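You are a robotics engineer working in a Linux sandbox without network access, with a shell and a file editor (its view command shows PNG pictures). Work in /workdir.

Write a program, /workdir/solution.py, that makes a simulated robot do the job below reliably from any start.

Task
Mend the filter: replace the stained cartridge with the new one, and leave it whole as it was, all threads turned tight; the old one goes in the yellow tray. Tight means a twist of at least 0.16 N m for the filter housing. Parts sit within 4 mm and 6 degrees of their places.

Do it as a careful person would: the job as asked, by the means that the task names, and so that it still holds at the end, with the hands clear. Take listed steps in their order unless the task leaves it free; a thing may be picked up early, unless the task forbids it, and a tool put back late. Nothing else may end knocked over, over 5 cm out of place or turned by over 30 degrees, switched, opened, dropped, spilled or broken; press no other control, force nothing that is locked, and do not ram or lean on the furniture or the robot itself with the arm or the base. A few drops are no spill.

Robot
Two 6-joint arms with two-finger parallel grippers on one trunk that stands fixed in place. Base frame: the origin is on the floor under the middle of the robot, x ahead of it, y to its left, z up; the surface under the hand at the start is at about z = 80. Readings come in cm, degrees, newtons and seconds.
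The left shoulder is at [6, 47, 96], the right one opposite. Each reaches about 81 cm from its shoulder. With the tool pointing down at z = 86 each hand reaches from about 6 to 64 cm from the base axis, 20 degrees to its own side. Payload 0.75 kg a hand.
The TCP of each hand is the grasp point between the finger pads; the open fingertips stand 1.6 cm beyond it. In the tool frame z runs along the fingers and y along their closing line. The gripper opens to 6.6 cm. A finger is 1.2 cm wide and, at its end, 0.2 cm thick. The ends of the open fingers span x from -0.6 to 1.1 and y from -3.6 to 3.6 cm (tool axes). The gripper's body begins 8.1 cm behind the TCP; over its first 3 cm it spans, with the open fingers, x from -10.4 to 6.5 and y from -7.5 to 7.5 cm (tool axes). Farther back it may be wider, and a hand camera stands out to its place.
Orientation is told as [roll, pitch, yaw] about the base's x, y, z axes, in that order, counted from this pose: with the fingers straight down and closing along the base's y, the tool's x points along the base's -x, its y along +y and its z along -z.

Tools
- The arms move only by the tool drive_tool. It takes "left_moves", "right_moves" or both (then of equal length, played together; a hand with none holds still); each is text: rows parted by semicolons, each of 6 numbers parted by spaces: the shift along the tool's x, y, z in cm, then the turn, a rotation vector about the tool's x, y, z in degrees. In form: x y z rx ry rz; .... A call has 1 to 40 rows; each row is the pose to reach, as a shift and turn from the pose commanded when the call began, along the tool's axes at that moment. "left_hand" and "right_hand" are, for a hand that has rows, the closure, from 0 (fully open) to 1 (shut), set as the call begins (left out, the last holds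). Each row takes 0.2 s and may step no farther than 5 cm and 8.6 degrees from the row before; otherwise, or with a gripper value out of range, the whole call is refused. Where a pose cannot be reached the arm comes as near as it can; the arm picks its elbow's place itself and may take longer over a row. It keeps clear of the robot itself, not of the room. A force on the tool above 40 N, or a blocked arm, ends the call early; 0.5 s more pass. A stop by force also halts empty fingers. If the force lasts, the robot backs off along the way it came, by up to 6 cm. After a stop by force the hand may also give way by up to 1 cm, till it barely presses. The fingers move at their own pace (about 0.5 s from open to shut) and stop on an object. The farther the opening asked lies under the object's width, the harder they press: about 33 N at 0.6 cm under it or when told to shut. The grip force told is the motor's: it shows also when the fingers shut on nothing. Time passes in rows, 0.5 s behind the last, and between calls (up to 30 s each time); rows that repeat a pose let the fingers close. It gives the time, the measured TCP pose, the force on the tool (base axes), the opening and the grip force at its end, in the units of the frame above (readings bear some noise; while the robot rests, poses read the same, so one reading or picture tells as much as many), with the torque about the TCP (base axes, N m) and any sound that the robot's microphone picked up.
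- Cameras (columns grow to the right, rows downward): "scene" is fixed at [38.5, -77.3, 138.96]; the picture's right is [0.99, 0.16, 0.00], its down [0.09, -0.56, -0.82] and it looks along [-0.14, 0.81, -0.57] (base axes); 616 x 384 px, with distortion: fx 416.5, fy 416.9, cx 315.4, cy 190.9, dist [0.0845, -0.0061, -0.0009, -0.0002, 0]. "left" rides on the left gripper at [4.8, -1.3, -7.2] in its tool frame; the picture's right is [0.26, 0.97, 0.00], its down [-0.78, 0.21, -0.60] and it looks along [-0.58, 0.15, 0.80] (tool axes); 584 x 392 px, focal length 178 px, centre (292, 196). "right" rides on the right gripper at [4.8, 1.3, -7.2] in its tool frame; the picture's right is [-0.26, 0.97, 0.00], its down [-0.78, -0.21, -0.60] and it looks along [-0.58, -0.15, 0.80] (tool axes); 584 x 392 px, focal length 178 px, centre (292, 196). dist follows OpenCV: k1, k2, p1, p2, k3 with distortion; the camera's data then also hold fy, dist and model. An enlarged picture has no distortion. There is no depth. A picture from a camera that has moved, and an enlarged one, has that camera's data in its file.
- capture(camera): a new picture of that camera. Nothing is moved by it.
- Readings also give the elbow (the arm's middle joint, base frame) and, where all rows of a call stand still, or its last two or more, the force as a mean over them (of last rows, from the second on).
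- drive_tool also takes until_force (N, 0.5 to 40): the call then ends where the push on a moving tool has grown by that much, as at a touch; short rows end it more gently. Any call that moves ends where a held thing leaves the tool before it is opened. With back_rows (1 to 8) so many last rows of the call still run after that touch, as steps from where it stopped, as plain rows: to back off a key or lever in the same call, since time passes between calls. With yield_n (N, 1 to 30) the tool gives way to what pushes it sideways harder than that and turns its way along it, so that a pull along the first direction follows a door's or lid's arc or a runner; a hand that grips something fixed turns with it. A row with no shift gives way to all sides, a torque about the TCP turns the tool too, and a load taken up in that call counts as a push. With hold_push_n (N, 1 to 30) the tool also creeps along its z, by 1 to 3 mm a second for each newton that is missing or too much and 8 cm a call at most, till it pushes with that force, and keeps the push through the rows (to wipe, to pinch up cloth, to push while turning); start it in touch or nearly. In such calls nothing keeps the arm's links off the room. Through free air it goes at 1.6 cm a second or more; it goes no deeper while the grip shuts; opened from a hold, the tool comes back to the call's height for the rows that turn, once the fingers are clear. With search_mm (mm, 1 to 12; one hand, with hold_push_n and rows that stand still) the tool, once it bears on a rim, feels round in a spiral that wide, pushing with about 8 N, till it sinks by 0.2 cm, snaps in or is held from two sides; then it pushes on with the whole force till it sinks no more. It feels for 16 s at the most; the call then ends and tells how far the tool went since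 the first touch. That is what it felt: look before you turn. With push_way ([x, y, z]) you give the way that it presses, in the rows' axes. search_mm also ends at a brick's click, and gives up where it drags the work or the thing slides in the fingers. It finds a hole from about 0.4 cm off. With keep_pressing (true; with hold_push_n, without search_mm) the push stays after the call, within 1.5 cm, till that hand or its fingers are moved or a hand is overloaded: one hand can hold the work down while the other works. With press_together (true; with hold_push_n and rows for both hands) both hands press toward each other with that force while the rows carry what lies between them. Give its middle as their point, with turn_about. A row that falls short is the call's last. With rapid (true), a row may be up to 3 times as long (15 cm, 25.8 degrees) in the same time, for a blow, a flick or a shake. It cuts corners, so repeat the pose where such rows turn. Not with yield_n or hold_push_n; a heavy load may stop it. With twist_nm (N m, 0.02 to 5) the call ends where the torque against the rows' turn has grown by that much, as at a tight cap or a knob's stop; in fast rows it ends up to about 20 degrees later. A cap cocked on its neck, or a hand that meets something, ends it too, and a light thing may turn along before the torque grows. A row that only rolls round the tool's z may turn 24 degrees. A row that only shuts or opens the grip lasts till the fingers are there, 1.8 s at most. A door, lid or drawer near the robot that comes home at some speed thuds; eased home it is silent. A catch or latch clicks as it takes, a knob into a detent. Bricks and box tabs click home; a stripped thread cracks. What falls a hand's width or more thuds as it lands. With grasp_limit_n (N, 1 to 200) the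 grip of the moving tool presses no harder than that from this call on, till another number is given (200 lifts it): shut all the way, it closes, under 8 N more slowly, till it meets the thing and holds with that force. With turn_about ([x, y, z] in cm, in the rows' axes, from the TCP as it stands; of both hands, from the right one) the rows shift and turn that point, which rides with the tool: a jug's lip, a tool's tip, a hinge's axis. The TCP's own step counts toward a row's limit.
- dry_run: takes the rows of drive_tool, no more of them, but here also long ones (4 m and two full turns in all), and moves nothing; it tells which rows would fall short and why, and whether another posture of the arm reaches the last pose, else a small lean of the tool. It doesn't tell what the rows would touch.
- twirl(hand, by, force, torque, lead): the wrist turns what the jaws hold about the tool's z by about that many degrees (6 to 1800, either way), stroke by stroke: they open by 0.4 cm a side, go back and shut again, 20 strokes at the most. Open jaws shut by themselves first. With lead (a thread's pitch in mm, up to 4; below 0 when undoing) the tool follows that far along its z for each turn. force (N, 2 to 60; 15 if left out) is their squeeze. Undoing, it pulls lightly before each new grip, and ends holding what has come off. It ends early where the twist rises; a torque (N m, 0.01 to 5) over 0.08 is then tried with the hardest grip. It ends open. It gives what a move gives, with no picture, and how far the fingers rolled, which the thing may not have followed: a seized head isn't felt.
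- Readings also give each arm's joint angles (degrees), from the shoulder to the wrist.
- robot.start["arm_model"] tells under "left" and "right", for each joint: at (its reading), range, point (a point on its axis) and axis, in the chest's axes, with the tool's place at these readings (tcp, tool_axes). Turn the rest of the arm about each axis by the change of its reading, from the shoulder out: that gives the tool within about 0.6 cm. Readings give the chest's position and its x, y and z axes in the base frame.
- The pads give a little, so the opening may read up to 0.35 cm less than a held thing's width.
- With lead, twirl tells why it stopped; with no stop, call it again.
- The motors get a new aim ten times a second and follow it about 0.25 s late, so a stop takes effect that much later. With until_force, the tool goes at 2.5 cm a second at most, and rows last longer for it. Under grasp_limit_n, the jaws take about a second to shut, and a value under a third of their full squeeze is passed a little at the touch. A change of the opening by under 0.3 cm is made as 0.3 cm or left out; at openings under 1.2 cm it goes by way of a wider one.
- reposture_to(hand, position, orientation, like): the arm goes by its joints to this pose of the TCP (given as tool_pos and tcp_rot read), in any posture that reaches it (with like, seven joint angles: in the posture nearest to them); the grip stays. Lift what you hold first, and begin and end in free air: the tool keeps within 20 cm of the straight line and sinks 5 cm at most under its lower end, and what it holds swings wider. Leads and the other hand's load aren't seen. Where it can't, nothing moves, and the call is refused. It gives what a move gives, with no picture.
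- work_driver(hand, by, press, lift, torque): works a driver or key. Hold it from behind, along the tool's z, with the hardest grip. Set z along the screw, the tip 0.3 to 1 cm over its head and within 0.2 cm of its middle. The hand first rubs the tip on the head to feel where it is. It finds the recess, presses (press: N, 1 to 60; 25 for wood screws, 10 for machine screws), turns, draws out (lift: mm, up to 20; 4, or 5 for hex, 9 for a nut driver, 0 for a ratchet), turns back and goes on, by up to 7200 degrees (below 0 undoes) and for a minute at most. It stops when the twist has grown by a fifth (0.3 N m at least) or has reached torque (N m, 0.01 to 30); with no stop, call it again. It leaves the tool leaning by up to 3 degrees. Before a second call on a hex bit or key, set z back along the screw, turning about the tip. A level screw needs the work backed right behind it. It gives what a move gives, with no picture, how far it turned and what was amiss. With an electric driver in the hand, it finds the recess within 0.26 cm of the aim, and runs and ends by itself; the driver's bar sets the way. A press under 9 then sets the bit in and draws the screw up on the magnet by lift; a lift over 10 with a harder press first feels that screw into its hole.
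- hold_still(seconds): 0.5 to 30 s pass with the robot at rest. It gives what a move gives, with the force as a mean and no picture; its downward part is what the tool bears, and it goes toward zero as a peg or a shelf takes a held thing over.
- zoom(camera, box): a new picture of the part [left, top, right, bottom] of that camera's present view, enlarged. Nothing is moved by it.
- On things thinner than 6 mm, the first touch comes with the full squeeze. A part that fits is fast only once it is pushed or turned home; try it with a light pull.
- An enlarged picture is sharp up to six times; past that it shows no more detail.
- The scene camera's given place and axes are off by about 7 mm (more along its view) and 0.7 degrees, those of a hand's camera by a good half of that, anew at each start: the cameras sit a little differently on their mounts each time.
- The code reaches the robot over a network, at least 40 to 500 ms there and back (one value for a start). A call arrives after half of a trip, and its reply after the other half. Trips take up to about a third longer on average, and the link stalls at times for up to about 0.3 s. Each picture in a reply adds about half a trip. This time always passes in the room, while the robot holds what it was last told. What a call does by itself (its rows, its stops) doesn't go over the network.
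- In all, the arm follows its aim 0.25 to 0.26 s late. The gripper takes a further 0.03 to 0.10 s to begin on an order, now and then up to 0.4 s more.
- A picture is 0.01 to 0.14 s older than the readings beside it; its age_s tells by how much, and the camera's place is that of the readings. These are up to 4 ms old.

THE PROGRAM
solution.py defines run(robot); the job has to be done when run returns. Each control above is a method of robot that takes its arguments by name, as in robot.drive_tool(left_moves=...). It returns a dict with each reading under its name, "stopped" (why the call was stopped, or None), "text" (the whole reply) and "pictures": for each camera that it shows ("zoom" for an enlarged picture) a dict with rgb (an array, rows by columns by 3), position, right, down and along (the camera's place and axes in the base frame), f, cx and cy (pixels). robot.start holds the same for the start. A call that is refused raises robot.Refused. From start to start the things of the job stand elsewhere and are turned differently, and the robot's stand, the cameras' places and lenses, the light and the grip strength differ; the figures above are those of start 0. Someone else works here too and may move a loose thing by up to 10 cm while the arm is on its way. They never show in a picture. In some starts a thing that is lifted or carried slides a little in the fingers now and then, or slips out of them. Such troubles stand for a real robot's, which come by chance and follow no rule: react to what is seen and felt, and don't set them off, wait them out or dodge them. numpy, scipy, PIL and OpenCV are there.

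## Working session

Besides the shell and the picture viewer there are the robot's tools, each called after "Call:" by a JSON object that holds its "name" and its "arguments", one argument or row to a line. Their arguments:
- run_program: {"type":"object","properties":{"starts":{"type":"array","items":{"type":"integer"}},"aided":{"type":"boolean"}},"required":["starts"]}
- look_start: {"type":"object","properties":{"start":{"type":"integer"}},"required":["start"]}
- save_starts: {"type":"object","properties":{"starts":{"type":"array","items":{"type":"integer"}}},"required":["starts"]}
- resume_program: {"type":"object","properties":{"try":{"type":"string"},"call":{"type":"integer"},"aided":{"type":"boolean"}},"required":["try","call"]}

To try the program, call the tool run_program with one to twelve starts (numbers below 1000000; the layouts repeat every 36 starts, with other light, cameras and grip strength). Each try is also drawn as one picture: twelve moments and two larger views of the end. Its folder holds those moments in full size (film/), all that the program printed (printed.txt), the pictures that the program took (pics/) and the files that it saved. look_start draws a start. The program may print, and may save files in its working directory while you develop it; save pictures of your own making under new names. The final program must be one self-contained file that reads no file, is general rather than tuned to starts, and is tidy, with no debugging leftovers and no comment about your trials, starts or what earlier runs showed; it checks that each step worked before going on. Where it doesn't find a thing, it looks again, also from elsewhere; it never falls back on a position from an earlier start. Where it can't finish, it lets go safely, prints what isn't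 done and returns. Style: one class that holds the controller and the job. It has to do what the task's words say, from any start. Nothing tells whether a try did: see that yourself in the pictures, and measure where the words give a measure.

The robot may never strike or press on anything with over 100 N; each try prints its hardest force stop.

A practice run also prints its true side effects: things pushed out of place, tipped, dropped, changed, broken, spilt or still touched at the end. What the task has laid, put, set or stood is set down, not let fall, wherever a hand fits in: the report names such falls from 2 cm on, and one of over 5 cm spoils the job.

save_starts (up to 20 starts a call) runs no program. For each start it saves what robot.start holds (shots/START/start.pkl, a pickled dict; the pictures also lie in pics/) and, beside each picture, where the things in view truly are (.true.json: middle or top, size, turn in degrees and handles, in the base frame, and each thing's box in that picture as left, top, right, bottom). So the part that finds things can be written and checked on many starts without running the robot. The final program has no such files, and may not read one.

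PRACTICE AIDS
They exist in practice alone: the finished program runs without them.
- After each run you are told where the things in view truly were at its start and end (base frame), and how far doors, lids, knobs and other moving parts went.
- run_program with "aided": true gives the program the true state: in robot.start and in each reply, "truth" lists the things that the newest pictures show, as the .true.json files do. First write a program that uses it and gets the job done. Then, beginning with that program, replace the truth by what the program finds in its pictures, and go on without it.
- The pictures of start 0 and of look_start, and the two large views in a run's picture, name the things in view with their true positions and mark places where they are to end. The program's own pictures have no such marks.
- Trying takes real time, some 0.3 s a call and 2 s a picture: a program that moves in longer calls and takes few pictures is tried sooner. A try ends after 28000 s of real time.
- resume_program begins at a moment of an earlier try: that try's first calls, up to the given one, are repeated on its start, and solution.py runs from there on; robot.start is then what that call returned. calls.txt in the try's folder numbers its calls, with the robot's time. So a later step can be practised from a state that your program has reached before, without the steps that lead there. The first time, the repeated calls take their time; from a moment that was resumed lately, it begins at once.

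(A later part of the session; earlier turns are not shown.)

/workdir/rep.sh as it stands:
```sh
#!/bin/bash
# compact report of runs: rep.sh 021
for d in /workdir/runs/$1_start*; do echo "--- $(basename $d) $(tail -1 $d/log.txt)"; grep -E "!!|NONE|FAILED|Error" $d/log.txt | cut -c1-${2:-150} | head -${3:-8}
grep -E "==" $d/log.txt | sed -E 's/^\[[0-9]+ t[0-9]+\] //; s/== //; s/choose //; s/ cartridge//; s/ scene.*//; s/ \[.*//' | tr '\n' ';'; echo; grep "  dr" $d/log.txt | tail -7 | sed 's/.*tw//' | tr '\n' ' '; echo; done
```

Call:
{"name": "run_program", "arguments": {
  "starts": [1,3,12,16,23,24,30,33],
  "aided": true
}}

```text
start 1: the program ran to its end; ended at 641 s after 385 calls; force stops 0; side effects: none; picture: runs/023_start1/film.png
truly, at the start (base frame, cm): cartridge middle [34.3, 11.6, 84.6], turned -59.0 degrees; filter housing middle [36.5, -5.0, 90.0], turned -90.0 degrees; stained cartridge middle [36.5, -5.0, 88.8], turned -90.0 degrees; scrap top [35.0, -27.5, 80.4], turned -88.0 degrees; yellow tray middle [35.0, -27.5, 81.1], turned -88.0 degrees; mug middle [54.0, -36.0, 84.7], turned -120.0 degrees; water filter base middle [36.5, -8.8, 87.0], turned -90.0 degrees; rice cooker heat dial middle [59.3, -18.8, 85.2], turned to 210.0 degrees (shut 210.0, open 0.0); dial middle [55.0, 4.0, 84.8], turned to 0.0 degrees (shut 0.0, open 355.0); rice cooker lid middle [72.3, -20.2, 101.5], turned -96.0 degrees; ginger root middle [53.5, 12.0, 81.1], turned -10.0 degrees; kitchen timer middle [55.0, 4.0, 81.7], turned -100.0 degrees; small rice bowl middle [43.2, 34.0, 82.8], turned -100.0 degrees; small sauce bowl middle [54.5, -7.0, 82.5], turned -120.0 degrees; striped tea towel middle [36.1, -54.7, 80.1], its own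 corners [[24.8, -41.2, 80.1], [24.4, -67.0, 80.1], [46.6, -67.7, 80.3], [47.1, -42.0, 80.1]], 100% lying open; kettle lid middle [70.4, -51.6, 101.5], turned to -0.0 degrees (shut 0.0, open 82.0)
truly, at the end (base frame, cm): cartridge middle [36.5, -5.0, 88.8], turned -68.0 degrees; filter housing middle [36.4, -5.0, 90.0], turned -24.0 degrees; stained cartridge middle [34.9, -27.5, 85.0], turned -139.0 degrees; scrap top [35.0, -27.5, 80.4], turned -88.0 degrees; yellow tray middle [35.0, -27.5, 81.1], turned -88.0 degrees; water filter base middle [36.5, -8.8, 87.0], turned -90.0 degrees; small rice bowl middle [43.2, 34.0, 82.8], turned -100.0 degrees; dial middle [55.0, 4.0, 84.8], turned to 0.0 degrees (shut 0.0, open 355.0); ginger root middle [53.5, 12.0, 81.1], turned -10.0 degrees; kitchen timer middle [55.0, 4.0, 81.7], turned -100.0 degrees; mug middle [54.0, -36.0, 84.7], turned -120.0 degrees; induction plate heat dial middle [56.4, 29.0, 83.7], turned to 210.0 degrees (shut 210.0, open 0.0); rice cooker heat dial middle [59.3, -18.8, 85.2], turned to 210.0 degrees (shut 210.0, open 0.0); small sauce bowl middle [54.5, -7.0, 82.5], turned -120.0 degrees; pepper mill's head middle [65.0, 0.0, 94.7], turned to 0.0 degrees (shut 0.0, open 360.0); striped tea towel middle [36.1, -54.7, 80.1], its own corners [[24.8, -41.2, 80.1], [24.4, -67.0, 80.1], [46.6, -67.7, 80.3], [47.1, -42.0, 80.1]], 100% lying open
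truly, parts that move: rice cooker heat dial turns from 210 (shut) to 0 (open) degrees: 210 at the start, 210 to 210 on the way, 210 at the end; dial turns from 0 (shut) to 355 (open) degrees: 0 at the start, 0 to 0 on the way, 0 at the end; kettle lid turns from 0 (shut) to 82 (open) degrees: -0 at the start, -0 to -0 on the way, -0 at the end; induction plate heat dial turns from 210 (shut) to 0 (open) degrees: 210 at the start, 210 to 210 on the way, 210 at the end; pepper mill's head turns from 0 (shut) to 360 (open) degrees: 0 at the start, 0 to 0 on the way, 0 at the end; kettle switch turns from 0 (shut) to 14 (open) degrees: 0 at the start, 0 to 0 on the way, 0 at the end
The filter is mended.

start 3: the program ran to its end; ended at 628 s after 379 calls; force stops 0; side effects: none; picture: runs/023_start3/film.png
truly, at the start (base frame, cm): cartridge middle [38.3, 29.8, 84.6], turned -128.0 degrees; filter housing middle [36.5, 10.0, 90.0], turned -90.0 degrees; stained cartridge middle [36.5, 10.0, 88.8], turned -90.0 degrees; scrap top [35.0, -12.5, 80.4], turned -88.0 degrees; yellow tray middle [35.0, -12.5, 81.1], turned -88.0 degrees; water filter base middle [36.5, 6.2, 87.0], turned -90.0 degrees; dial middle [55.0, 19.0, 84.8], turned to 0.0 degrees (shut 0.0, open 355.0); small rice bowl middle [43.2, 49.0, 82.8], turned -100.0 degrees; ginger root middle [53.5, 27.0, 81.1], turned -10.0 degrees; pepper mill's head middle [65.0, 15.0, 94.7], turned to 0.0 degrees (shut 0.0, open 360.0); induction plate heat dial middle [56.4, 44.0, 83.7], turned to 210.0 degrees (shut 210.0, open 0.0); kitchen timer middle [55.0, 19.0, 81.7], turned -100.0 degrees; mug middle [54.0, -21.0, 84.7], turned -120.0 degrees; rice cooker heat dial middle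 [59.3, -3.8, 85.2], turned to 210.0 degrees (shut 210.0, open 0.0); small sauce bowl middle [54.5, 8.0, 82.5], turned -120.0 degrees; pepper mill middle [65.0, 15.0, 86.1], turned -90.0 degrees
truly, at the end (base frame, cm): cartridge middle [34.2, 25.7, 82.1], turned -154.0 degrees; filter housing middle [46.3, 19.8, 87.0], turned 5.0 degrees; stained cartridge middle [35.2, -12.7, 85.0], turned -133.0 degrees; scrap top [35.0, -12.5, 80.4], turned -88.0 degrees; water filter base middle [36.5, 6.2, 87.0], turned -90.0 degrees; small sauce bowl middle [54.5, 8.0, 82.5], turned -120.0 degrees; dial middle [55.0, 19.0, 84.8], turned to 0.0 degrees (shut 0.0, open 355.0); kitchen timer middle [55.0, 19.0, 81.7], turned -100.0 degrees; yellow tray middle [35.0, -12.5, 81.1], turned -88.0 degrees; ginger root middle [53.5, 27.0, 81.1], turned -10.0 degrees; rice cooker heat dial middle [59.3, -3.8, 85.2], turned to 210.0 degrees (shut 210.0, open 0.0); pepper mill's head middle [65.0, 15.0, 94.7], turned to 0.0 degrees (shut 0.0, open 360.0); pepper mill middle [65.0, 15.0, 86.1], turned -90.0 degrees; mug middle [54.0, -21.0, 84.7], turned -120.0 degrees; rice cooker lid middle [72.3, -5.1, 101.5], turned -96.0 degrees; rice cooker middle [72.3, -5.1, 89.5], turned -96.0 degrees
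truly, parts that move: dial turns from 0 (shut) to 355 (open) degrees: 0 at the start, 0 to 0 on the way, 0 at the end; pepper mill's head turns from 0 (shut) to 360 (open) degrees: 0 at the start, 0 to 0 on the way, 0 at the end; induction plate heat dial turns from 210 (shut) to 0 (open) degrees: 210 at the start, 210 to 210 on the way, 210 at the end; rice cooker heat dial turns from 210 (shut) to 0 (open) degrees: 210 at the start, 210 to 210 on the way, 210 at the end; kettle lid turns from 0 (shut) to 82 (open) degrees: -0 at the start, -0 to -0 on the way, -0 at the end; kettle switch turns from 0 (shut) to 14 (open) degrees: 0 at the start, 0 to 0 on the way, 0 at the end
Stopped: it found no way there; nothing moved. Not done: fit the new cartridge; put the housing back; screw the housing tight.
The left hand could not withdraw: it found no way there; nothing moved.
The right hand could not withdraw: it found no way there; nothing moved.

start 12: the program ran to its end; ended at 682 s after 430 calls; force stops 0; side effects: none; picture: runs/023_start12/film.png
truly, at the start (base frame, cm): cartridge middle [44.1, 27.5, 84.6], turned -12.0 degrees; filter housing middle [41.5, 10.0, 90.0], turned -90.0 degrees; stained cartridge middle [41.5, 10.0, 88.8], turned -90.0 degrees; scrap top [40.0, -12.5, 80.4], turned -88.0 degrees; yellow tray middle [40.0, -12.5, 81.1], turned -88.0 degrees; water filter base middle [41.5, 6.2, 87.0], turned -90.0 degrees; dial middle [60.0, 19.0, 84.8], turned to 0.0 degrees (shut 0.0, open 355.0); small sauce bowl middle [59.5, 8.0, 82.5], turned -120.0 degrees; mug middle [59.0, -21.0, 84.7], turned -120.0 degrees; rice cooker heat dial middle [64.3, -3.8, 85.2], turned to 210.0 degrees (shut 210.0, open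 0.0); ginger root middle [58.5, 27.0, 81.1], turned -10.0 degrees; small rice bowl middle [48.2, 49.0, 82.8], turned -100.0 degrees; kitchen timer middle [60.0, 19.0, 81.7], turned -100.0 degrees; pepper mill's head middle [70.0, 15.0, 94.7], turned to 0.0 degrees (shut 0.0, open 360.0); induction plate heat dial middle [61.4, 44.0, 83.7], turned to 210.0 degrees (shut 210.0, open 0.0)
truly, at the end (base frame, cm): cartridge middle [41.5, 10.0, 88.8], turned -15.0 degrees; filter housing middle [41.5, 10.1, 90.0], turned -33.0 degrees; stained cartridge middle [40.2, -12.6, 85.0], turned -10.0 degrees; scrap top [40.0, -12.5, 80.4], turned -88.0 degrees; yellow tray middle [40.0, -12.5, 81.1], turned -88.0 degrees; water filter base middle [41.6, 6.3, 87.0], turned -89.0 degrees; mug middle [59.0, -21.0, 84.7], turned -120.0 degrees; rice cooker heat dial middle [64.3, -3.8, 85.2], turned to 210.0 degrees (shut 210.0, open 0.0); small rice bowl middle [48.2, 49.0, 82.8], turned -100.0 degrees; dial middle [60.0, 19.0, 84.8], turned to 0.0 degrees (shut 0.0, open 355.0); small sauce bowl middle [59.5, 8.0, 82.5], turned -120.0 degrees; ginger root middle [58.5, 27.0, 81.1], turned -10.0 degrees; kitchen timer middle [60.0, 19.0, 81.7], turned -100.0 degrees; striped tea towel middle [41.1, -39.7, 80.1], its own corners [[29.8, -26.2, 80.1], [29.4, -52.0, 80.1], [51.6, -52.7, 80.3], [52.1, -27.0, 80.1]], 100% lying open; induction plate heat dial middle [61.4, 44.0, 83.7], turned to 210.0 degrees (shut 210.0, open 0.0); pepper mill's head middle [70.0, 15.0, 94.7], turned to 0.0 degrees (shut 0.0, open 360.0)
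truly, parts that move: dial turns from 0 (shut) to 355 (open) degrees: 0 at the start, 0 to 0 on the way, 0 at the end; rice cooker heat dial turns from 210 (shut) to 0 (open) degrees: 210 at the start, 210 to 210 on the way, 210 at the end; pepper mill's head turns from 0 (shut) to 360 (open) degrees: 0 at the start, 0 to 0 on the way, 0 at the end; induction plate heat dial turns from 210 (shut) to 0 (open) degrees: 210 at the start, 210 to 210 on the way, 210 at the end; kettle lid turns from 0 (shut) to 82 (open) degrees: -0 at the start, -0 to -0 on the way, -0 at the end; kettle switch turns from 0 (shut) to 14 (open) degrees: 0 at the start, 0 to 0 on the way, 0 at the end
The filter is mended.

start 16: the program ran to its end; ended at 745 s after 447 calls; force stops 0; side effects: none; picture: runs/023_start16/film.png
truly, at the start (base frame, cm): cartridge middle [39.5, 8.8, 84.6], turned -116.0 degrees; filter housing middle [46.5, -5.0, 90.0], turned -90.0 degrees; stained cartridge middle [46.5, -5.0, 88.8], turned -90.0 degrees; scrap top [45.0, -27.5, 80.4], turned -88.0 degrees; water filter base middle [46.5, -8.8, 87.0], turned -90.0 degrees; yellow tray middle [45.0, -27.5, 81.1], turned -88.0 degrees; dial middle [65.0, 4.0, 84.8], turned to 0.0 degrees (shut 0.0, open 355.0); small rice bowl middle [53.2, 34.0, 82.8], turned -100.0 degrees; ginger root middle [63.5, 12.0, 81.1], turned -10.0 degrees
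truly, at the end (base frame, cm): cartridge middle [46.3, -4.9, 88.8], turned -69.0 degrees; filter housing middle [46.3, -5.0, 90.0], turned 28.0 degrees; stained cartridge middle [45.0, -27.9, 85.0], turned -7.0 degrees; scrap top [45.0, -27.5, 80.4], turned -88.0 degrees; yellow tray middle [45.0, -27.5, 81.1], turned -88.0 degrees; water filter base middle [46.4, -8.8, 87.0], turned -89.0 degrees; small rice bowl middle [53.2, 34.0, 82.8], turned -100.0 degrees; dial middle [65.0, 4.0, 84.8], turned to 0.0 degrees (shut 0.0, open 355.0); ginger root middle [63.5, 12.0, 81.1], turned -10.0 degrees; kitchen timer middle [65.0, 4.0, 81.7], turned -100.0 degrees; small sauce bowl middle [64.5, -7.0, 82.5], turned -120.0 degrees; mug middle [64.0, -36.0, 84.7], turned -120.0 degrees; rice cooker heat dial middle [69.3, -18.8, 85.2], turned to 210.0 degrees (shut 210.0, open 0.0); induction plate heat dial middle [66.4, 29.0, 83.7], turned to 210.0 degrees (shut 210.0, open 0.0); pepper mill's head middle [75.0, 0.0, 94.7], turned to 0.0 degrees (shut 0.0, open 360.0); striped tea towel middle [46.1, -54.7, 80.1], its own corners [[34.8, -41.2, 80.1], [34.4, -67.0, 80.1], [56.6, -67.7, 80.3], [57.1, -41.9, 80.1]], 100% lying open
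truly, parts that move: dial turns from 0 (shut) to 355 (open) degrees: 0 at the start, 0 to 0 on the way, 0 at the end; induction plate heat dial turns from 210 (shut) to 0 (open) degrees: 210 at the start, 210 to 210 on the way, 210 at the end; rice cooker heat dial turns from 210 (shut) to 0 (open) degrees: 210 at the start, 210 to 210 on the way, 210 at the end; pepper mill's head turns from 0 (shut) to 360 (open) degrees: 0 at the start, 0 to 0 on the way, 0 at the end; kettle lid turns from 0 (shut) to 82 (open) degrees: -0 at the start, -0 to -0 on the way, -0 at the end; kettle switch turns from 0 (shut) to 14 (open) degrees: 0 at the start, 0 to 0 on the way, 0 at the end
The filter is mended.

start 23: the program ran to its end; ended at 683 s after 421 calls; force stops 0; side effects: none; picture: runs/023_start23/film.png
truly, at the start (base frame, cm): cartridge middle [42.4, 30.3, 84.6], turned -21.0 degrees; filter housing middle [41.5, 5.0, 90.0], turned -90.0 degrees; stained cartridge middle [41.5, 5.0, 88.8], turned -90.0 degrees; scrap top [40.0, -17.5, 80.4], turned -88.0 degrees; yellow tray middle [40.0, -17.5, 81.1], turned -88.0 degrees; water filter base middle [41.5, 1.2, 87.0], turned -90.0 degrees; mug middle [59.0, -26.0, 84.7], turned -120.0 degrees; rice cooker heat dial middle [64.3, -8.8, 85.2], turned to 210.0 degrees (shut 210.0, open 0.0); small sauce bowl middle [59.5, 3.0, 82.5], turned -120.0 degrees; dial middle [60.0, 14.0, 84.8], turned to 0.0 degrees (shut 0.0, open 355.0); striped tea towel middle [41.1, -44.7, 80.1], its own corners [[29.8, -31.2, 80.1], [29.4, -57.0, 80.1], [51.6, -57.7, 80.3], [52.1, -31.9, 80.1]], 100% lying open; ginger root middle [58.5, 22.0, 81.1], turned -10.0 degrees; small rice bowl middle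 [48.2, 44.0, 82.8], turned -100.0 degrees; kitchen timer middle [60.0, 14.0, 81.7], turned -100.0 degrees; pepper mill's head middle [70.0, 10.0, 94.7], turned to 0.0 degrees (shut 0.0, open 360.0); rice cooker lid middle [77.3, -10.1, 101.5], turned -96.0 degrees
truly, at the end (base frame, cm): cartridge middle [41.6, 5.1, 88.8], turned -60.0 degrees; filter housing middle [41.5, 5.1, 90.0], turned -25.0 degrees; stained cartridge middle [40.3, -18.1, 85.0], turned 16.0 degrees; scrap top [40.0, -17.5, 80.4], turned -88.0 degrees; yellow tray middle [40.0, -17.5, 81.1], turned -88.0 degrees; water filter base middle [41.5, 1.3, 87.0], turned -89.0 degrees; small rice bowl middle [48.2, 44.0, 82.8], turned -100.0 degrees; dial middle [60.0, 14.0, 84.8], turned to 0.0 degrees (shut 0.0, open 355.0); mug middle [59.0, -26.0, 84.7], turned -120.0 degrees; ginger root middle [58.5, 22.0, 81.1], turned -10.0 degrees; rice cooker heat dial middle [64.3, -8.8, 85.2], turned to 210.0 degrees (shut 210.0, open 0.0); kitchen timer middle [60.0, 14.0, 81.7], turned -100.0 degrees; small sauce bowl middle [59.5, 3.0, 82.5], turned -120.0 degrees; striped tea towel middle [41.1, -44.7, 80.1], its own corners [[29.8, -31.2, 80.1], [29.4, -57.0, 80.1], [51.6, -57.7, 80.3], [52.1, -31.9, 80.1]], 100% lying open; induction plate heat dial middle [61.4, 39.0, 83.7], turned to 210.0 degrees (shut 210.0, open 0.0); pepper mill's head middle [70.0, 10.0, 94.7], turned to 0.0 degrees (shut 0.0, open 360.0)
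truly, parts that move: rice cooker heat dial turns from 210 (shut) to 0 (open) degrees: 210 at the start, 210 to 210 on the way, 210 at the end; dial turns from 0 (shut) to 355 (open) degrees: 0 at the start, 0 to 0 on the way, 0 at the end; pepper mill's head turns from 0 (shut) to 360 (open) degrees: 0 at the start, 0 to 0 on the way, 0 at the end; induction plate heat dial turns from 210 (shut) to 0 (open) degrees: 210 at the start, 210 to 210 on the way, 210 at the end; kettle switch turns from 0 (shut) to 14 (open) degrees: 0 at the start, 0 to 0 on the way, 0 at the end; kettle lid turns from 0 (shut) to 82 (open) degrees: -0 at the start, -0 to -0 on the way, -0 at the end
The filter is mended.

start 24: the program ran to its end; ended at 674 s after 432 calls; force stops 0; side effects: none; picture: runs/023_start24/film.png
truly, at the start (base frame, cm): cartridge middle [36.0, 31.4, 84.6], turned 163.0 degrees; filter housing middle [41.5, 10.0, 90.0], turned -90.0 degrees; stained cartridge middle [41.5, 10.0, 88.8], turned -90.0 degrees; scrap top [40.0, -12.5, 80.4], turned -88.0 degrees; yellow tray middle [40.0, -12.5, 81.1], turned -88.0 degrees; water filter base middle [41.5, 6.2, 87.0], turned -90.0 degrees; small sauce bowl middle [59.5, 8.0, 82.5], turned -120.0 degrees; mug middle [59.0, -21.0, 84.7], turned -120.0 degrees; rice cooker heat dial middle [64.3, -3.8, 85.2], turned to 210.0 degrees (shut 210.0, open 0.0); dial middle [60.0, 19.0, 84.8], turned to 0.0 degrees (shut 0.0, open 355.0)
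truly, at the end (base frame, cm): cartridge middle [41.5, 10.1, 88.8], turned 75.0 degrees; filter housing middle [41.5, 10.0, 90.0], turned -32.0 degrees; stained cartridge middle [40.3, -12.6, 85.0], turned -140.0 degrees; scrap top [40.0, -12.5, 80.4], turned -88.0 degrees; yellow tray middle [40.0, -12.5, 81.1], turned -88.0 degrees; water filter base middle [41.5, 6.2, 87.0], turned -90.0 degrees; mug middle [59.0, -21.0, 84.7], turned -120.0 degrees; rice cooker heat dial middle [64.3, -3.8, 85.2], turned to 210.0 degrees (shut 210.0, open 0.0); small rice bowl middle [48.2, 49.0, 82.8], turned -100.0 degrees; dial middle [60.0, 19.0, 84.8], turned to 0.0 degrees (shut 0.0, open 355.0); small sauce bowl middle [59.5, 8.0, 82.5], turned -120.0 degrees; ginger root middle [58.5, 27.0, 81.1], turned -10.0 degrees; kitchen timer middle [60.0, 19.0, 81.7], turned -100.0 degrees; striped tea towel middle [41.1, -39.7, 80.1], its own corners [[29.8, -26.2, 80.1], [29.4, -52.0, 80.1], [51.6, -52.7, 80.3], [52.1, -27.0, 80.1]], 100% lying open; induction plate heat dial middle [61.4, 44.0, 83.7], turned to 210.0 degrees (shut 210.0, open 0.0); pepper mill's head middle [70.0, 15.0, 94.7], turned to 0.0 degrees (shut 0.0, open 360.0)
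truly, parts that move: rice cooker heat dial turns from 210 (shut) to 0 (open) degrees: 210 at the start, 210 to 210 on the way, 210 at the end; dial turns from 0 (shut) to 355 (open) degrees: 0 at the start, 0 to 0 on the way, 0 at the end; pepper mill's head turns from 0 (shut) to 360 (open) degrees: 0 at the start, 0 to 0 on the way, 0 at the end; induction plate heat dial turns from 210 (shut) to 0 (open) degrees: 210 at the start, 210 to 210 on the way, 210 at the end; kettle switch turns from 0 (shut) to 14 (open) degrees: 0 at the start, 0 to 0 on the way, 0 at the end; kettle lid turns from 0 (shut) to 82 (open) degrees: -0 at the start, -0 to -0 on the way, -0 at the end
The filter is mended.

start 30: the program ran to its end; ended at 671 s after 414 calls; force stops 0; side effects: none; picture: runs/023_start30/film.png
truly, at the start (base frame, cm): cartridge middle [44.1, 25.7, 84.6], turned -103.0 degrees; filter housing middle [46.5, 10.0, 90.0], turned -90.0 degrees; stained cartridge middle [46.5, 10.0, 88.8], turned -90.0 degrees; scrap top [45.0, -12.5, 80.4], turned -88.0 degrees; water filter base middle [46.5, 6.2, 87.0], turned -90.0 degrees; yellow tray middle [45.0, -12.5, 81.1], turned -88.0 degrees; dial middle [65.0, 19.0, 84.8], turned to 0.0 degrees (shut 0.0, open 355.0); kitchen timer middle [65.0, 19.0, 81.7], turned -100.0 degrees; small sauce bowl middle [64.5, 8.0, 82.5], turned -120.0 degrees; ginger root middle [63.5, 27.0, 81.1], turned -10.0 degrees
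truly, at the end (base frame, cm): cartridge middle [46.5, 10.0, 88.8], turned -166.0 degrees; filter housing middle [46.5, 10.0, 90.0], turned -26.0 degrees; stained cartridge middle [45.0, -12.7, 85.0], turned -144.0 degrees; scrap top [45.0, -12.5, 80.4], turned -88.0 degrees; yellow tray middle [45.0, -12.5, 81.1], turned -88.0 degrees; water filter base middle [46.5, 6.2, 87.0], turned -90.0 degrees; mug middle [64.0, -21.0, 84.7], turned -120.0 degrees; dial middle [65.0, 19.0, 84.8], turned to 0.0 degrees (shut 0.0, open 355.0); rice cooker heat dial middle [69.3, -3.8, 85.2], turned to 210.0 degrees (shut 210.0, open 0.0); small sauce bowl middle [64.5, 8.0, 82.5], turned -120.0 degrees; small rice bowl middle [53.2, 49.0, 82.8], turned -100.0 degrees; ginger root middle [63.5, 27.0, 81.1], turned -10.0 degrees; kitchen timer middle [65.0, 19.0, 81.7], turned -100.0 degrees; striped tea towel middle [46.1, -39.7, 80.1], its own corners [[34.8, -26.2, 80.1], [34.4, -52.0, 80.1], [56.6, -52.7, 80.3], [57.1, -26.9, 80.1]], 100% lying open; induction plate heat dial middle [66.4, 44.0, 83.7], turned to 210.0 degrees (shut 210.0, open 0.0)
truly, parts that move: dial turns from 0 (shut) to 355 (open) degrees: 0 at the start, 0 to 0 on the way, 0 at the end; induction plate heat dial turns from 210 (shut) to 0 (open) degrees: 210 at the start, 210 to 210 on the way, 210 at the end; pepper mill's head turns from 0 (shut) to 360 (open) degrees: 0 at the start, 0 to 0 on the way, 0 at the end; rice cooker heat dial turns from 210 (shut) to 0 (open) degrees: 210 at the start, 210 to 210 on the way, 210 at the end; kettle switch turns from 0 (shut) to 14 (open) degrees: 0 at the start, 0 to 0 on the way, 0 at the end; kettle lid turns from 0 (shut) to 82 (open) degrees: -0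 at the start, -0 to -0 on the way, -0 at the end
The filter is mended.

start 33: the program ran to its end; ended at 718 s after 400 calls; force stops 0; side effects: none; picture: runs/023_start33/film.png
truly, at the start (base frame, cm): cartridge middle [37.9, 17.5, 84.6], turned 60.0 degrees; filter housing middle [36.5, 5.0, 90.0], turned -90.0 degrees; stained cartridge middle [36.5, 5.0, 88.8], turned -90.0 degrees; scrap top [35.0, -17.5, 80.4], turned -88.0 degrees; yellow tray middle [35.0, -17.5, 81.1], turned -88.0 degrees; water filter base middle [36.5, 1.2, 87.0], turned -90.0 degrees; dial middle [55.0, 14.0, 84.8], turned to 0.0 degrees (shut 0.0, open 355.0); kitchen timer middle [55.0, 14.0, 81.7], turned -100.0 degrees; ginger root middle [53.5, 22.0, 81.1], turned -10.0 degrees; mug middle [54.0, -26.0, 84.7], turned -120.0 degrees; rice cooker heat dial middle [59.3, -8.8, 85.2], turned to 210.0 degrees (shut 210.0, open 0.0); small sauce bowl middle [54.5, 3.0, 82.5], turned -120.0 degrees; pepper mill's head middle [65.0, 10.0, 94.7], turned to 0.0 degrees (shut 0.0, open 360.0); pepper mill middle [65.0, 10.0, 86.1], turned -90.0 degrees; small rice bowl middle [43.2, 44.0, 82.8], turned -100.0 degrees; rice cooker lid middle [72.3, -10.2, 101.5], turned -96.0 degrees
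truly, at the end (base frame, cm): cartridge middle [36.6, 5.0, 88.8], turned 47.0 degrees; filter housing middle [36.5, 5.0, 90.0], turned -8.0 degrees; stained cartridge middle [34.9, -17.4, 85.0], turned -120.0 degrees; scrap top [35.0, -17.5, 80.4], turned -88.0 degrees; yellow tray middle [35.0, -17.5, 81.1], turned -88.0 degrees; water filter base middle [36.5, 1.2, 87.0], turned -91.0 degrees; small rice bowl middle [43.2, 44.0, 82.8], turned -100.0 degrees; dial middle [55.0, 14.0, 84.8], turned to 0.0 degrees (shut 0.0, open 355.0); mug middle [54.0, -26.0, 84.7], turned -120.0 degrees; ginger root middle [53.5, 22.0, 81.1], turned -10.0 degrees; kitchen timer middle [55.0, 14.0, 81.7], turned -100.0 degrees; rice cooker heat dial middle [59.3, -8.8, 85.2], turned to 210.0 degrees (shut 210.0, open 0.0); small sauce bowl middle [54.5, 3.0, 82.5], turned -120.0 degrees; striped tea towel middle [36.1, -44.7, 80.1], its own corners [[24.8, -31.2, 80.1], [24.4, -57.0, 80.1], [46.6, -57.7, 80.3], [47.1, -32.0, 80.1]], 100% lying open; induction plate heat dial middle [56.4, 39.0, 83.7], turned to 210.0 degrees (shut 210.0, open 0.0); pepper mill's head middle [65.0, 10.0, 94.7], turned to 0.0 degrees (shut 0.0, open 360.0)
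truly, parts that move: dial turns from 0 (shut) to 355 (open) degrees: 0 at the start, 0 to 0 on the way, 0 at the end; rice cooker heat dial turns from 210 (shut) to 0 (open) degrees: 210 at the start, 210 to 210 on the way, 210 at the end; pepper mill's head turns from 0 (shut) to 360 (open) degrees: 0 at the start, 0 to 0 on the way, 0 at the end; induction plate heat dial turns from 210 (shut) to 0 (open) degrees: 210 at the start, 210 to 210 on the way, 210 at the end; kettle switch turns from 0 (shut) to 14 (open) degrees: 0 at the start, 0 to 0 on the way, 0 at the end; kettle lid turns from 0 (shut) to 82 (open) degrees: -0 at the start, -0 to -0 on the way, -0 at the end
The filter is mended.
```

```bash
cd /workdir && ./rep.sh 023 200 6; n=$(grep -n "choose new" runs/023_start3/log.txt | head -1 | cut -d: -f1); sed -n "$n,\$p" runs/023_start3/log.txt | cut -c1-200 | head -90
```

```text
--- 023_start1 cpu 40.087078117 calls 385 clock 640.8
scale 1.0081;plate yaw 0.6;knob right (0, 80);housing right 5;stained right 10;new left 20;housing right 5;knob right (0, 80);
 -0.06  -0.10  -0.14  -0.18  -0.33  -0.21  -0.61 
--- 023_start12 cpu 43.674190465 calls 430 clock 682.2
  !! STOP 173 stopped in row 7 (left hand): the held thing left the tool; the commanded pose is now the measured one
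[179 t311] m20 stained cartridge NONE [41.55 10.47 84.09] ax [-0. -0.] [0.77 0.  ] T [41.5, 10.0] z84.2 yaw-80.0 tilt0
scale 1.0181;plate yaw -0.5;knob left (0, 80);housing left 5;stained left 45;stained left 45;new left 0;housing left 5;knob left (0, 80);
 -0.09  -0.22  -0.19  -0.23  -0.24  -0.41  -0.68 
--- 023_start16 cpu 44.586569542 calls 447 clock 745.1
scale 1.0241;plate yaw 0.0;knob right (18, 60);housing right 30;stained right 30;new left 35;housing right 30;knob right (15, 45);
 -0.04  -0.15  -0.14  -0.18  -0.27  -0.28  -0.52 
--- 023_start23 cpu 39.397924026 calls 421 clock 683.2
scale 1.0169;plate yaw -0.4;knob left (0, 80);housing left 15;stained right 45;new left 10;housing left 15;knob left (0, 80);
 -0.11  -0.21  -0.23  -0.11  -0.38  -0.37  -0.42 
--- 023_start24 cpu 49.629674155 calls 432 clock 674.2
[128 t250] m15 new cartridge NONE [36.28 31.54 80.01] ax [ 0. -0.] [0.35 0.  ] T [36.0, 31.4] z80.0 yaw163.0 tilt0
[131 t250] m16 new cartridge NONE [45.03  5.02 83.73] ax [ 0. -0.] [0.46 0.2  0.22] T [36.0, 31.4] z80.0 yaw163.0 tilt0
[134 t250] m17 new cartridge NONE [45.05  5.01 83.77] ax [ 0. -0.] [0.41 0.23 0.22] T [36.0, 31.4] z80.0 yaw163.0 tilt0
[138 t258] m18 new cartridge NONE [45.18 13.38 83.98] ax [-0.  0.] [0.35 0.32 0.06] T [36.0, 31.4] z80.0 yaw163.0 tilt0
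[153 t269] m22 new cartridge NONE [43.51  5.08 80.36] ax [ 0. -0.] [0.36 0.   0.25] T [36.0, 31.4] z80.0 yaw163.0 tilt0
[165 t275] m26 new cartridge NONE [36.28 31.55 80.  ] ax [0. 0.] [0.36 0.  ] T [36.0, 31.4] z80.0 yaw163.0 tilt0
scale 1.0173;plate yaw -0.5;knob left (0, 80);housing left 5;stained left 45;new left 0;housing left 5;knob left (0, 80);
 -0.01  0.01  -0.03  -0.07  -0.13  -0.21  -0.68 
--- 023_start3 cpu 51.7413408 calls 379 clock 627.5
  !! STOP 223 stopped in row 16 (left hand): the held thing left the tool; the commanded pose is now the measured one
  !! 223 heard: thud
[228 t413] m27 new cartridge NONE [38.36 29.98 80.21] ax [ 0. -0.] [0.11 0.14 0.1 ] T [34.2, 25.7] z79.2 yaw-154.0 tilt91
[240 t426] m29 new cartridge NONE [35.33 11.11 80.9 ] ax [0. 0.] [0.07 0.28 0.13] T [34.2, 25.7] z79.2 yaw-154.0 tilt91
[243 t426] m30 new cartridge NONE [35.08 11.37 79.28] ax [ 0. -0.] [0.13 0.51 0.15] T [34.2, 25.7] z79.2 yaw-154.0 tilt91
[249 t437] m31 new cartridge NONE [33.33 13.95 79.56] ax [-0. -0.] [0.11 0.37 0.17] T [34.2, 25.7] z79.2 yaw-154.0 tilt91
scale 1.0095;plate yaw 0.6;knob left (0, 80);housing left 0;stained left 40;new left 0;new left 15;new left 20;new left 15;new left 20;
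 0.02  0.01  -0.03  0.05  0.03  0.07  0.02 
--- 023_start30 cpu 41.863093576 calls 414 clock 670.9
scale 1.0308;plate yaw 0.7;knob left (0, 80);housing left 15;stained left 50;new left 10;housing left 15;knob left (0, 80);
 -0.13  -0.08  -0.26  -0.24  -0.35  -0.27  -0.62 
--- 023_start33 cpu 40.801139823 calls 400 clock 718.1
scale 1.0086;plate yaw 0.1;knob left (0, 80);housing left 5;stained right 20;new left 0;housing left 5;knob left (0, 80);
 -0.18  -0.25  -0.25  -0.30  -0.34  -0.29  -0.94 
[198 t362] == choose new cartridge left 0 [36.47 10.06 84.2 ]
[199 t366]   go l [ 35.02 -12.07 101.53] [-49.  40.] n 1 err [-0.09 -0.03 -0.01] 0.27 F [1.5, -2.8, 0.2]
[201 t372]   go l [ 23.5   25.8  101.57] [-50.  35.] n 2 err [-0.1   0.09  0.89] 1.61 F [-0.6, -0.6, 0.5]
[202 t376]   go r [ 26.86  -7.93 101.57] [62. 35.] n 1 err [ 0.01 -0.03  0.04] 0.15 F [-1.4, -1.8, -1.2]
[204 t383]   go l [ 38.07  29.92 101.  ] [42. -0.] n 2 err [ 0.22 -0.01  0.27] 0.93 F [0.6, -0.1, -0.4]
[206 t387]   go l [38.07 29.92 92.87] [42. -0.] n 2 err [-0.03  0.17  0.08] 0.24 F [1.0, 0.6, -0.8]
[208 t387]   fix l [-0.03  0.   -0.02] [-0.02 -0.07  0.06] sp 0.02
[210 t387]   fix r [ 0.12 -0.05  0.  ] [-0.13 -0.09 -0.1 ] sp 0.02
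[211 t387] m25 new cartridge OK [38.1  29.82 79.91] ax [ 0. -0.] [0.48 0.99 0.74] T [38.3, 29.8] z80.0 yaw-128.0 tilt0
[212 t391]   go l [38.1  29.82 91.71] [42. -0.] n 1 err [0.01 0.04 0.14] 0.25 F [-0.4, 0.4, -1.2]
[215 t397]   go l [38.1  29.82 86.01] [42. -0.] n 3 err [0.01 0.05 0.06] 0.08 F [-0.8, 0.6, -1.3]
[216 t399]   jaws 1.0 3.97 23.1 moved [ 0.11 -0.06  0.03] F [-0.2, 0.5, -0.2] T [-0.03, -0.06, 0.01]
[218 t402]     dr l [38.16 29.83 87.13] err [ 0.36 -0.17  0.29] [-0.36 -0.67  0.01] F [0.6, -1.0, -1.3] T [0.06, 0.06, -0.02] w 3.97 tw 0.02
[221 t405]   fix l [-0.04 -0.02 -0.04] [ 0.06 -0.09  0.07] sp 0.04
[222 t405] m26 new cartridge OK [38.2  29.76 97.13] ax [-0.41  0.59] [0.55 0.75 0.48] T [38.4, 29.8] z97.1 yaw-128.0 tilt1
  !! STOP 223 stopped in row 16 (left hand): the held thing left the tool; the commanded pose is now the measured one
  !! 223 heard: thud
[224 t413]   jaws 0.0 6.57 0.1 moved [-0.06 -0.01 -0.  ] F [-0.3, -0.3, 0.8] T [0.04, 0.02, 0.03]
[226 t413]   fix l [ 0.02  0.03 -0.04] [-0.04  0.06  0.05] sp 0.02
[228 t413] m27 new cartridge NONE [38.36 29.98 80.21] ax [ 0. -0.] [0.11 0.14 0.1 ] T [34.2, 25.7] z79.2 yaw-154.0 tilt91
[230 t413]   fix l [ 0.01 -0.01 -0.01] [-0.02  0.01  0.01] sp 0.03
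[231 t413]   fix r [-0.   -0.03  0.  ] [-0.07  0.02  0.01] sp 0.02
[231 t413] m28 new cartridge OK [35.62 11.39 80.58] ax [-0.  0.] [0.16 0.81 0.12] T [34.2, 25.7] z79.2 yaw-154.0 tilt91
[231 t413] == choose new cartridge left 15 [36.47 10.06 84.2 ]
[233 t421]   go l [ 35.51  11.53 101.  ] [-50.  15.] n 2 err [-0.03  0.05  0.77] 0.94 F [0.0, 0.9, -0.5]
[236 t426]   go l [35.51 11.53 93.66] [-50.  15.] n 3 err [-0.06 -0.08  0.14] 0.13 F [-0.2, 0.5, -1.7]
[238 t426]   fix l [ 0.06  0.03 -0.01] [-0.07  0.06 -0.  ] sp 0.02
[240 t426] m29 new cartridge NONE [35.33 11.11 80.9 ] ax [0. 0.] [0.07 0.28 0.13] T [34.2, 25.7] z79.2 yaw-154.0 tilt91
[242 t426]   fix l [0.01 0.01 0.04] [-0.05 -0.03 -0.01] sp 0.02
[243 t426]   fix r [-0.01 -0.01  0.02] [-0.08  0.03  0.  ] sp 0.02
[243 t426] m30 new cartridge NONE [35.08 11.37 79.28] ax [ 0. -0.] [0.13 0.51 0.15] T [34.2, 25.7] z79.2 yaw-154.0 tilt91
[245 t434]   go l [ 35.53  11.41 101.68] [-50.  15.] n 2 err [-0.01  0.08  0.32] 0.40 F [-0.2, 0.3, -1.1]
[246 t437]   go l [ 23.5   25.8  101.57] [-50.  35.] n 1 err [-0.09 -0.06  0.64] 1.64 F [-0.3, 0.5, 1.0]
[248 t437]   fix l [ 0.03 -0.   -0.01] [-0.    0.08 -0.1 ] sp 0.02
[249 t437]   fix r [ 0.11 -0.04 -0.02] [-0.11 -0.14 -0.05] sp 0.02
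[249 t437] m31 new cartridge NONE [33.33 13.95 79.56] ax [-0. -0.] [0.11 0.37 0.17] T [34.2, 25.7] z79.2 yaw-154.0 tilt91
[250 t442]   go l [ 19.15  38.84 101.57] [-32.  35.] n 1 err [-0.39 -0.19  0.28] 1.73 F [-1.2, -0.6, -0.5]
[251 t445]   go r [ 28.8    9.16 101.57] [68. 35.] n 1 err [ 0.07  0.18 -0.23] 0.09 F [0.8, 3.3, 1.5]
[253 t445]   fix l [ 0.05  0.01 -0.01] [0.03 0.08 0.03] sp 0.03
[254 t445]   fix r [ 0.14 -0.1  -0.06] [-0.11 -0.13 -0.06] sp 0.02
[254 t445] m32 new cartridge OK [35.67 10.12 79.99] ax [-0.  0.] [0.01 0.69 0.22] T [34.2, 25.7] z79.2 yaw-154.0 tilt91
[254 t445] == choose new cartridge left 20 [36.47 10.06 84.2 ]
[255 t451]   go r [ 26.27  -7.99 101.57] [63. 35.] n 1 err [ 0.13  0.05 -0.24] 0.39 F [0.8, 1.3, -0.2]
[256 t456]   go l [ 35.52  10.3  101.  ] [-51.  20.] n 1 err [-0.09 -0.05  0.27] 0.42 F [-1.4, 1.1, -0.8]
[258 t460]   go l [35.52 10.3  93.05] [-51.  20.] n 2 err [0.06 0.12 0.02] 0.26 F [-1.9, 1.4, -0.8]
[260 t460]   fix l [ 0.1  -0.02  0.01] [-0.01  0.05 -0.  ] sp 0.02
[261 t460]   fix r [ 0.09 -0.03 -0.01] [-0.02 -0.09 -0.03] sp 0.02
[262 t460] m33 new cartridge NONE [36.02 10.78 79.87] ax [-0.  0.] [0.14 0.17 0.14] T [34.2, 25.7] z79.2 yaw-154.0 tilt91
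[264 t460]   fix l [0.02 0.   0.04] [-0.11 -0.07 -0.03] sp 0.02
[265 t460]   fix r [-0.04  0.    0.01] [-0.03  0.02  0.01] sp 0.02
[265 t460] m34 new cartridge NONE [35.03 11.25 79.11] ax [-0. -0.] [0.1  0.48 0.2 ] T [34.2, 25.7] z79.2 yaw-154.0 tilt91
[266 t466]   go l [ 35.7   10.34 101.66] [-51.  20.] n 1 err [ 0.19 -0.17  0.31] 0.57 F [1.7, -2.0, 0.9]
[267 t470]   go l [ 23.5   25.8  101.57] [-50.  35.] n 1 err [-0.05 -0.11  0.49] 1.63 F [-0.6, -0.5, 0.0]
[269 t470]   fix l [ 0.04 -0.05 -0.02] [0.1  0.11 0.01] sp 0.02
[270 t470]   fix r [ 0.09 -0.06 -0.05] [-0.05 -0.08 -0.04] sp 0.02
[270 t470] m35 new cartridge NONE [21.06 18.85 80.01] ax [-0.  0.] [0.22 0.17 0.27] T [34.2, 25.7] z79.2 yaw-154.0 tilt91
[271 t475]   go l [ 19.15  38.84 101.57] [-32.  35.] n 1 err [-0.21 -0.06  0.1 ] 1.26 F [-0.4, 1.1, 0.2]
[272 t478]   go r [ 28.8    9.16 101.57] [68. 35.] n 1 err [0.07 0.04 0.07] 0.25 F [0.9, 0.3, 0.8]
[274 t478]   fix l [ 0.04 -0.04  0.  ] [0.04 0.12 0.03] sp 0.03
[275 t478]   fix r [ 0.13 -0.04 -0.04] [-0.11 -0.1  -0.08] sp 0.02
[275 t478] m36 new cartridge OK [35.69 10.08 80.05] ax [ 0. -0.] [0.02 0.71 0.24] T [34.2, 25.7] z79.2 yaw-154.0 tilt91
[301 t522]   go l [ 37.45  12.17 101.66] [-49.  20.] n 8 err [-0.38 -0.55  0.21] 0.80 F [-2.0, 0.7, -1.0]
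[303 t522]   fix l [ 0.08 -0.08  0.02] [-0.11  0.1   0.11] sp 0.02
[305 t522] m37 new cartridge NONE [36.38 10.82 79.28] ax [ 0. -0.] [0.19 0.2  0.16] T [34.2, 25.7] z79.2 yaw-154.0 tilt91
[307 t522]   fix l [-0.01 -0.01 -0.  ] [-0.05 -0.05  0.  ] sp 0.02
[308 t522]   fix r [-0.01  0.    0.01] [-0.1   0.04  0.  ] sp 0.03
[308 t522] m38 new cartridge OK [35.56 11.23 80.19] ax [-0.  0.] [0.12 0.91 0.1 ] T [34.2, 25.7] z79.2 yaw-154.0 tilt91
[308 t522] == choose new cartridge left 15 [36.47 10.06 84.2 ]
[309 t529]   go r [ 26.86  -7.93 101.57] [62. 35.] n 1 err [ 0.03  0.03 -0.09] 0.20 F [-0.1, -0.1, -0.1]
[316 t540]   go l [35.44 11.37 93.27] [-50.  15.] n 7 err [-0.09 -0.23 -0.  ] 0.53 F [-1.1, 1.1, -0.7]
[318 t540]   fix l [ 0.05 -0.03  0.  ] [-0.11  0.05  0.11] sp 0.02
[320 t540]   fix r [ 0.1  -0.06 -0.01] [-0.02 -0.06  0.01] sp 0.02
[321 t540] m39 new cartridge NONE [35.14 11.16 80.93] ax [-0.  0.] [0.07 0.27 0.19] T [34.2, 25.7] z79.2 yaw-154.0 tilt91
[323 t540]   fix l [ 0.   -0.    0.02] [-0.1  -0.06 -0.04] sp 0.02
[324 t540]   fix r [-0.03 -0.    0.02] [-0.03  0.02  0.01] sp 0.02
[324 t540] m40 new cartridge NONE [53.72  5.85 81.14] ax [-0. -0.] [0.35 0.17 0.3 ] T [34.2, 25.7] z79.2 yaw-154.0 tilt91
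[326 t548]   go l [ 35.41  11.07 101.67] [-50.  15.] n 2 err [-0.22 -0.19  0.11] 0.44 F [-1.0, 2.5, -1.3]
[327 t551]   go l [ 23.5   25.8  101.57] [-50.  35.] n 1 err [-0.15 -0.04  0.18] 1.05 F [-0.2, 2.6, -1.3]
[329 t551]   fix l [ 0.07 -0.    0.  ] [ 0.09  0.08 -0.11] sp 0.02
[330 t551]   fix r [ 0.12 -0.05 -0.04] [ 0.01 -0.09  0.01] sp 0.02
[330 t551] m41 new cartridge NONE [33.39 13.87 79.48] ax [-0.  0.] [0.14 0.37 0.16] T [34.2, 25.7] z79.2 yaw-154.0 tilt91
[331 t556]   go l [ 19.15  38.84 101.57] [-32.  35.] n 1 err [-0.25 -0.32  0.09] 1.28 F [-1.5, 0.4, -1.8]
[332 t559]   go r [ 28.8    9.16 101.57] [68. 35.] n 1 err [-0.1  -0.05 -0.06] 0.13 F [-0.6, -1.4, -0.7]
[334 t559]   fix l [ 0.08 -0.   -0.01] [-0.04  0.03  0.03] sp 0.03
[335 t559]   fix r [ 0.13 -0.06 -0.04] [-0.06 -0.08 -0.04] sp 0.02
[335 t559] m42 new cartridge OK [35.64 10.04 80.01] ax [-0. -0.] [0.02 0.79 0.22] T [34.2, 25.7] z79.2 yaw-154.0 tilt91
[335 t559] == choose new cartridge left 20 [36.47 10.06 84.2 ]
[336 t565]   go r [ 26.24  -8.06 101.57] [63. 35.] n 1 err [ 0.09  0.08 -0.1 ] 0.13 F [0.9, 0.8, -0.6]
[337 t570]   go l [ 35.49  10.23 101.  ] [-51.  20.] n 1 err [-0.08 -0.48  0.32] 0.92 F [1.6, -1.9, 1.7]
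[338 t572]   go l [35.49 10.23 93.07] [-51.  20.] n 1 err [0.14 0.05 0.12] 0.54 F [-1.9, 1.5, -0.9]
```

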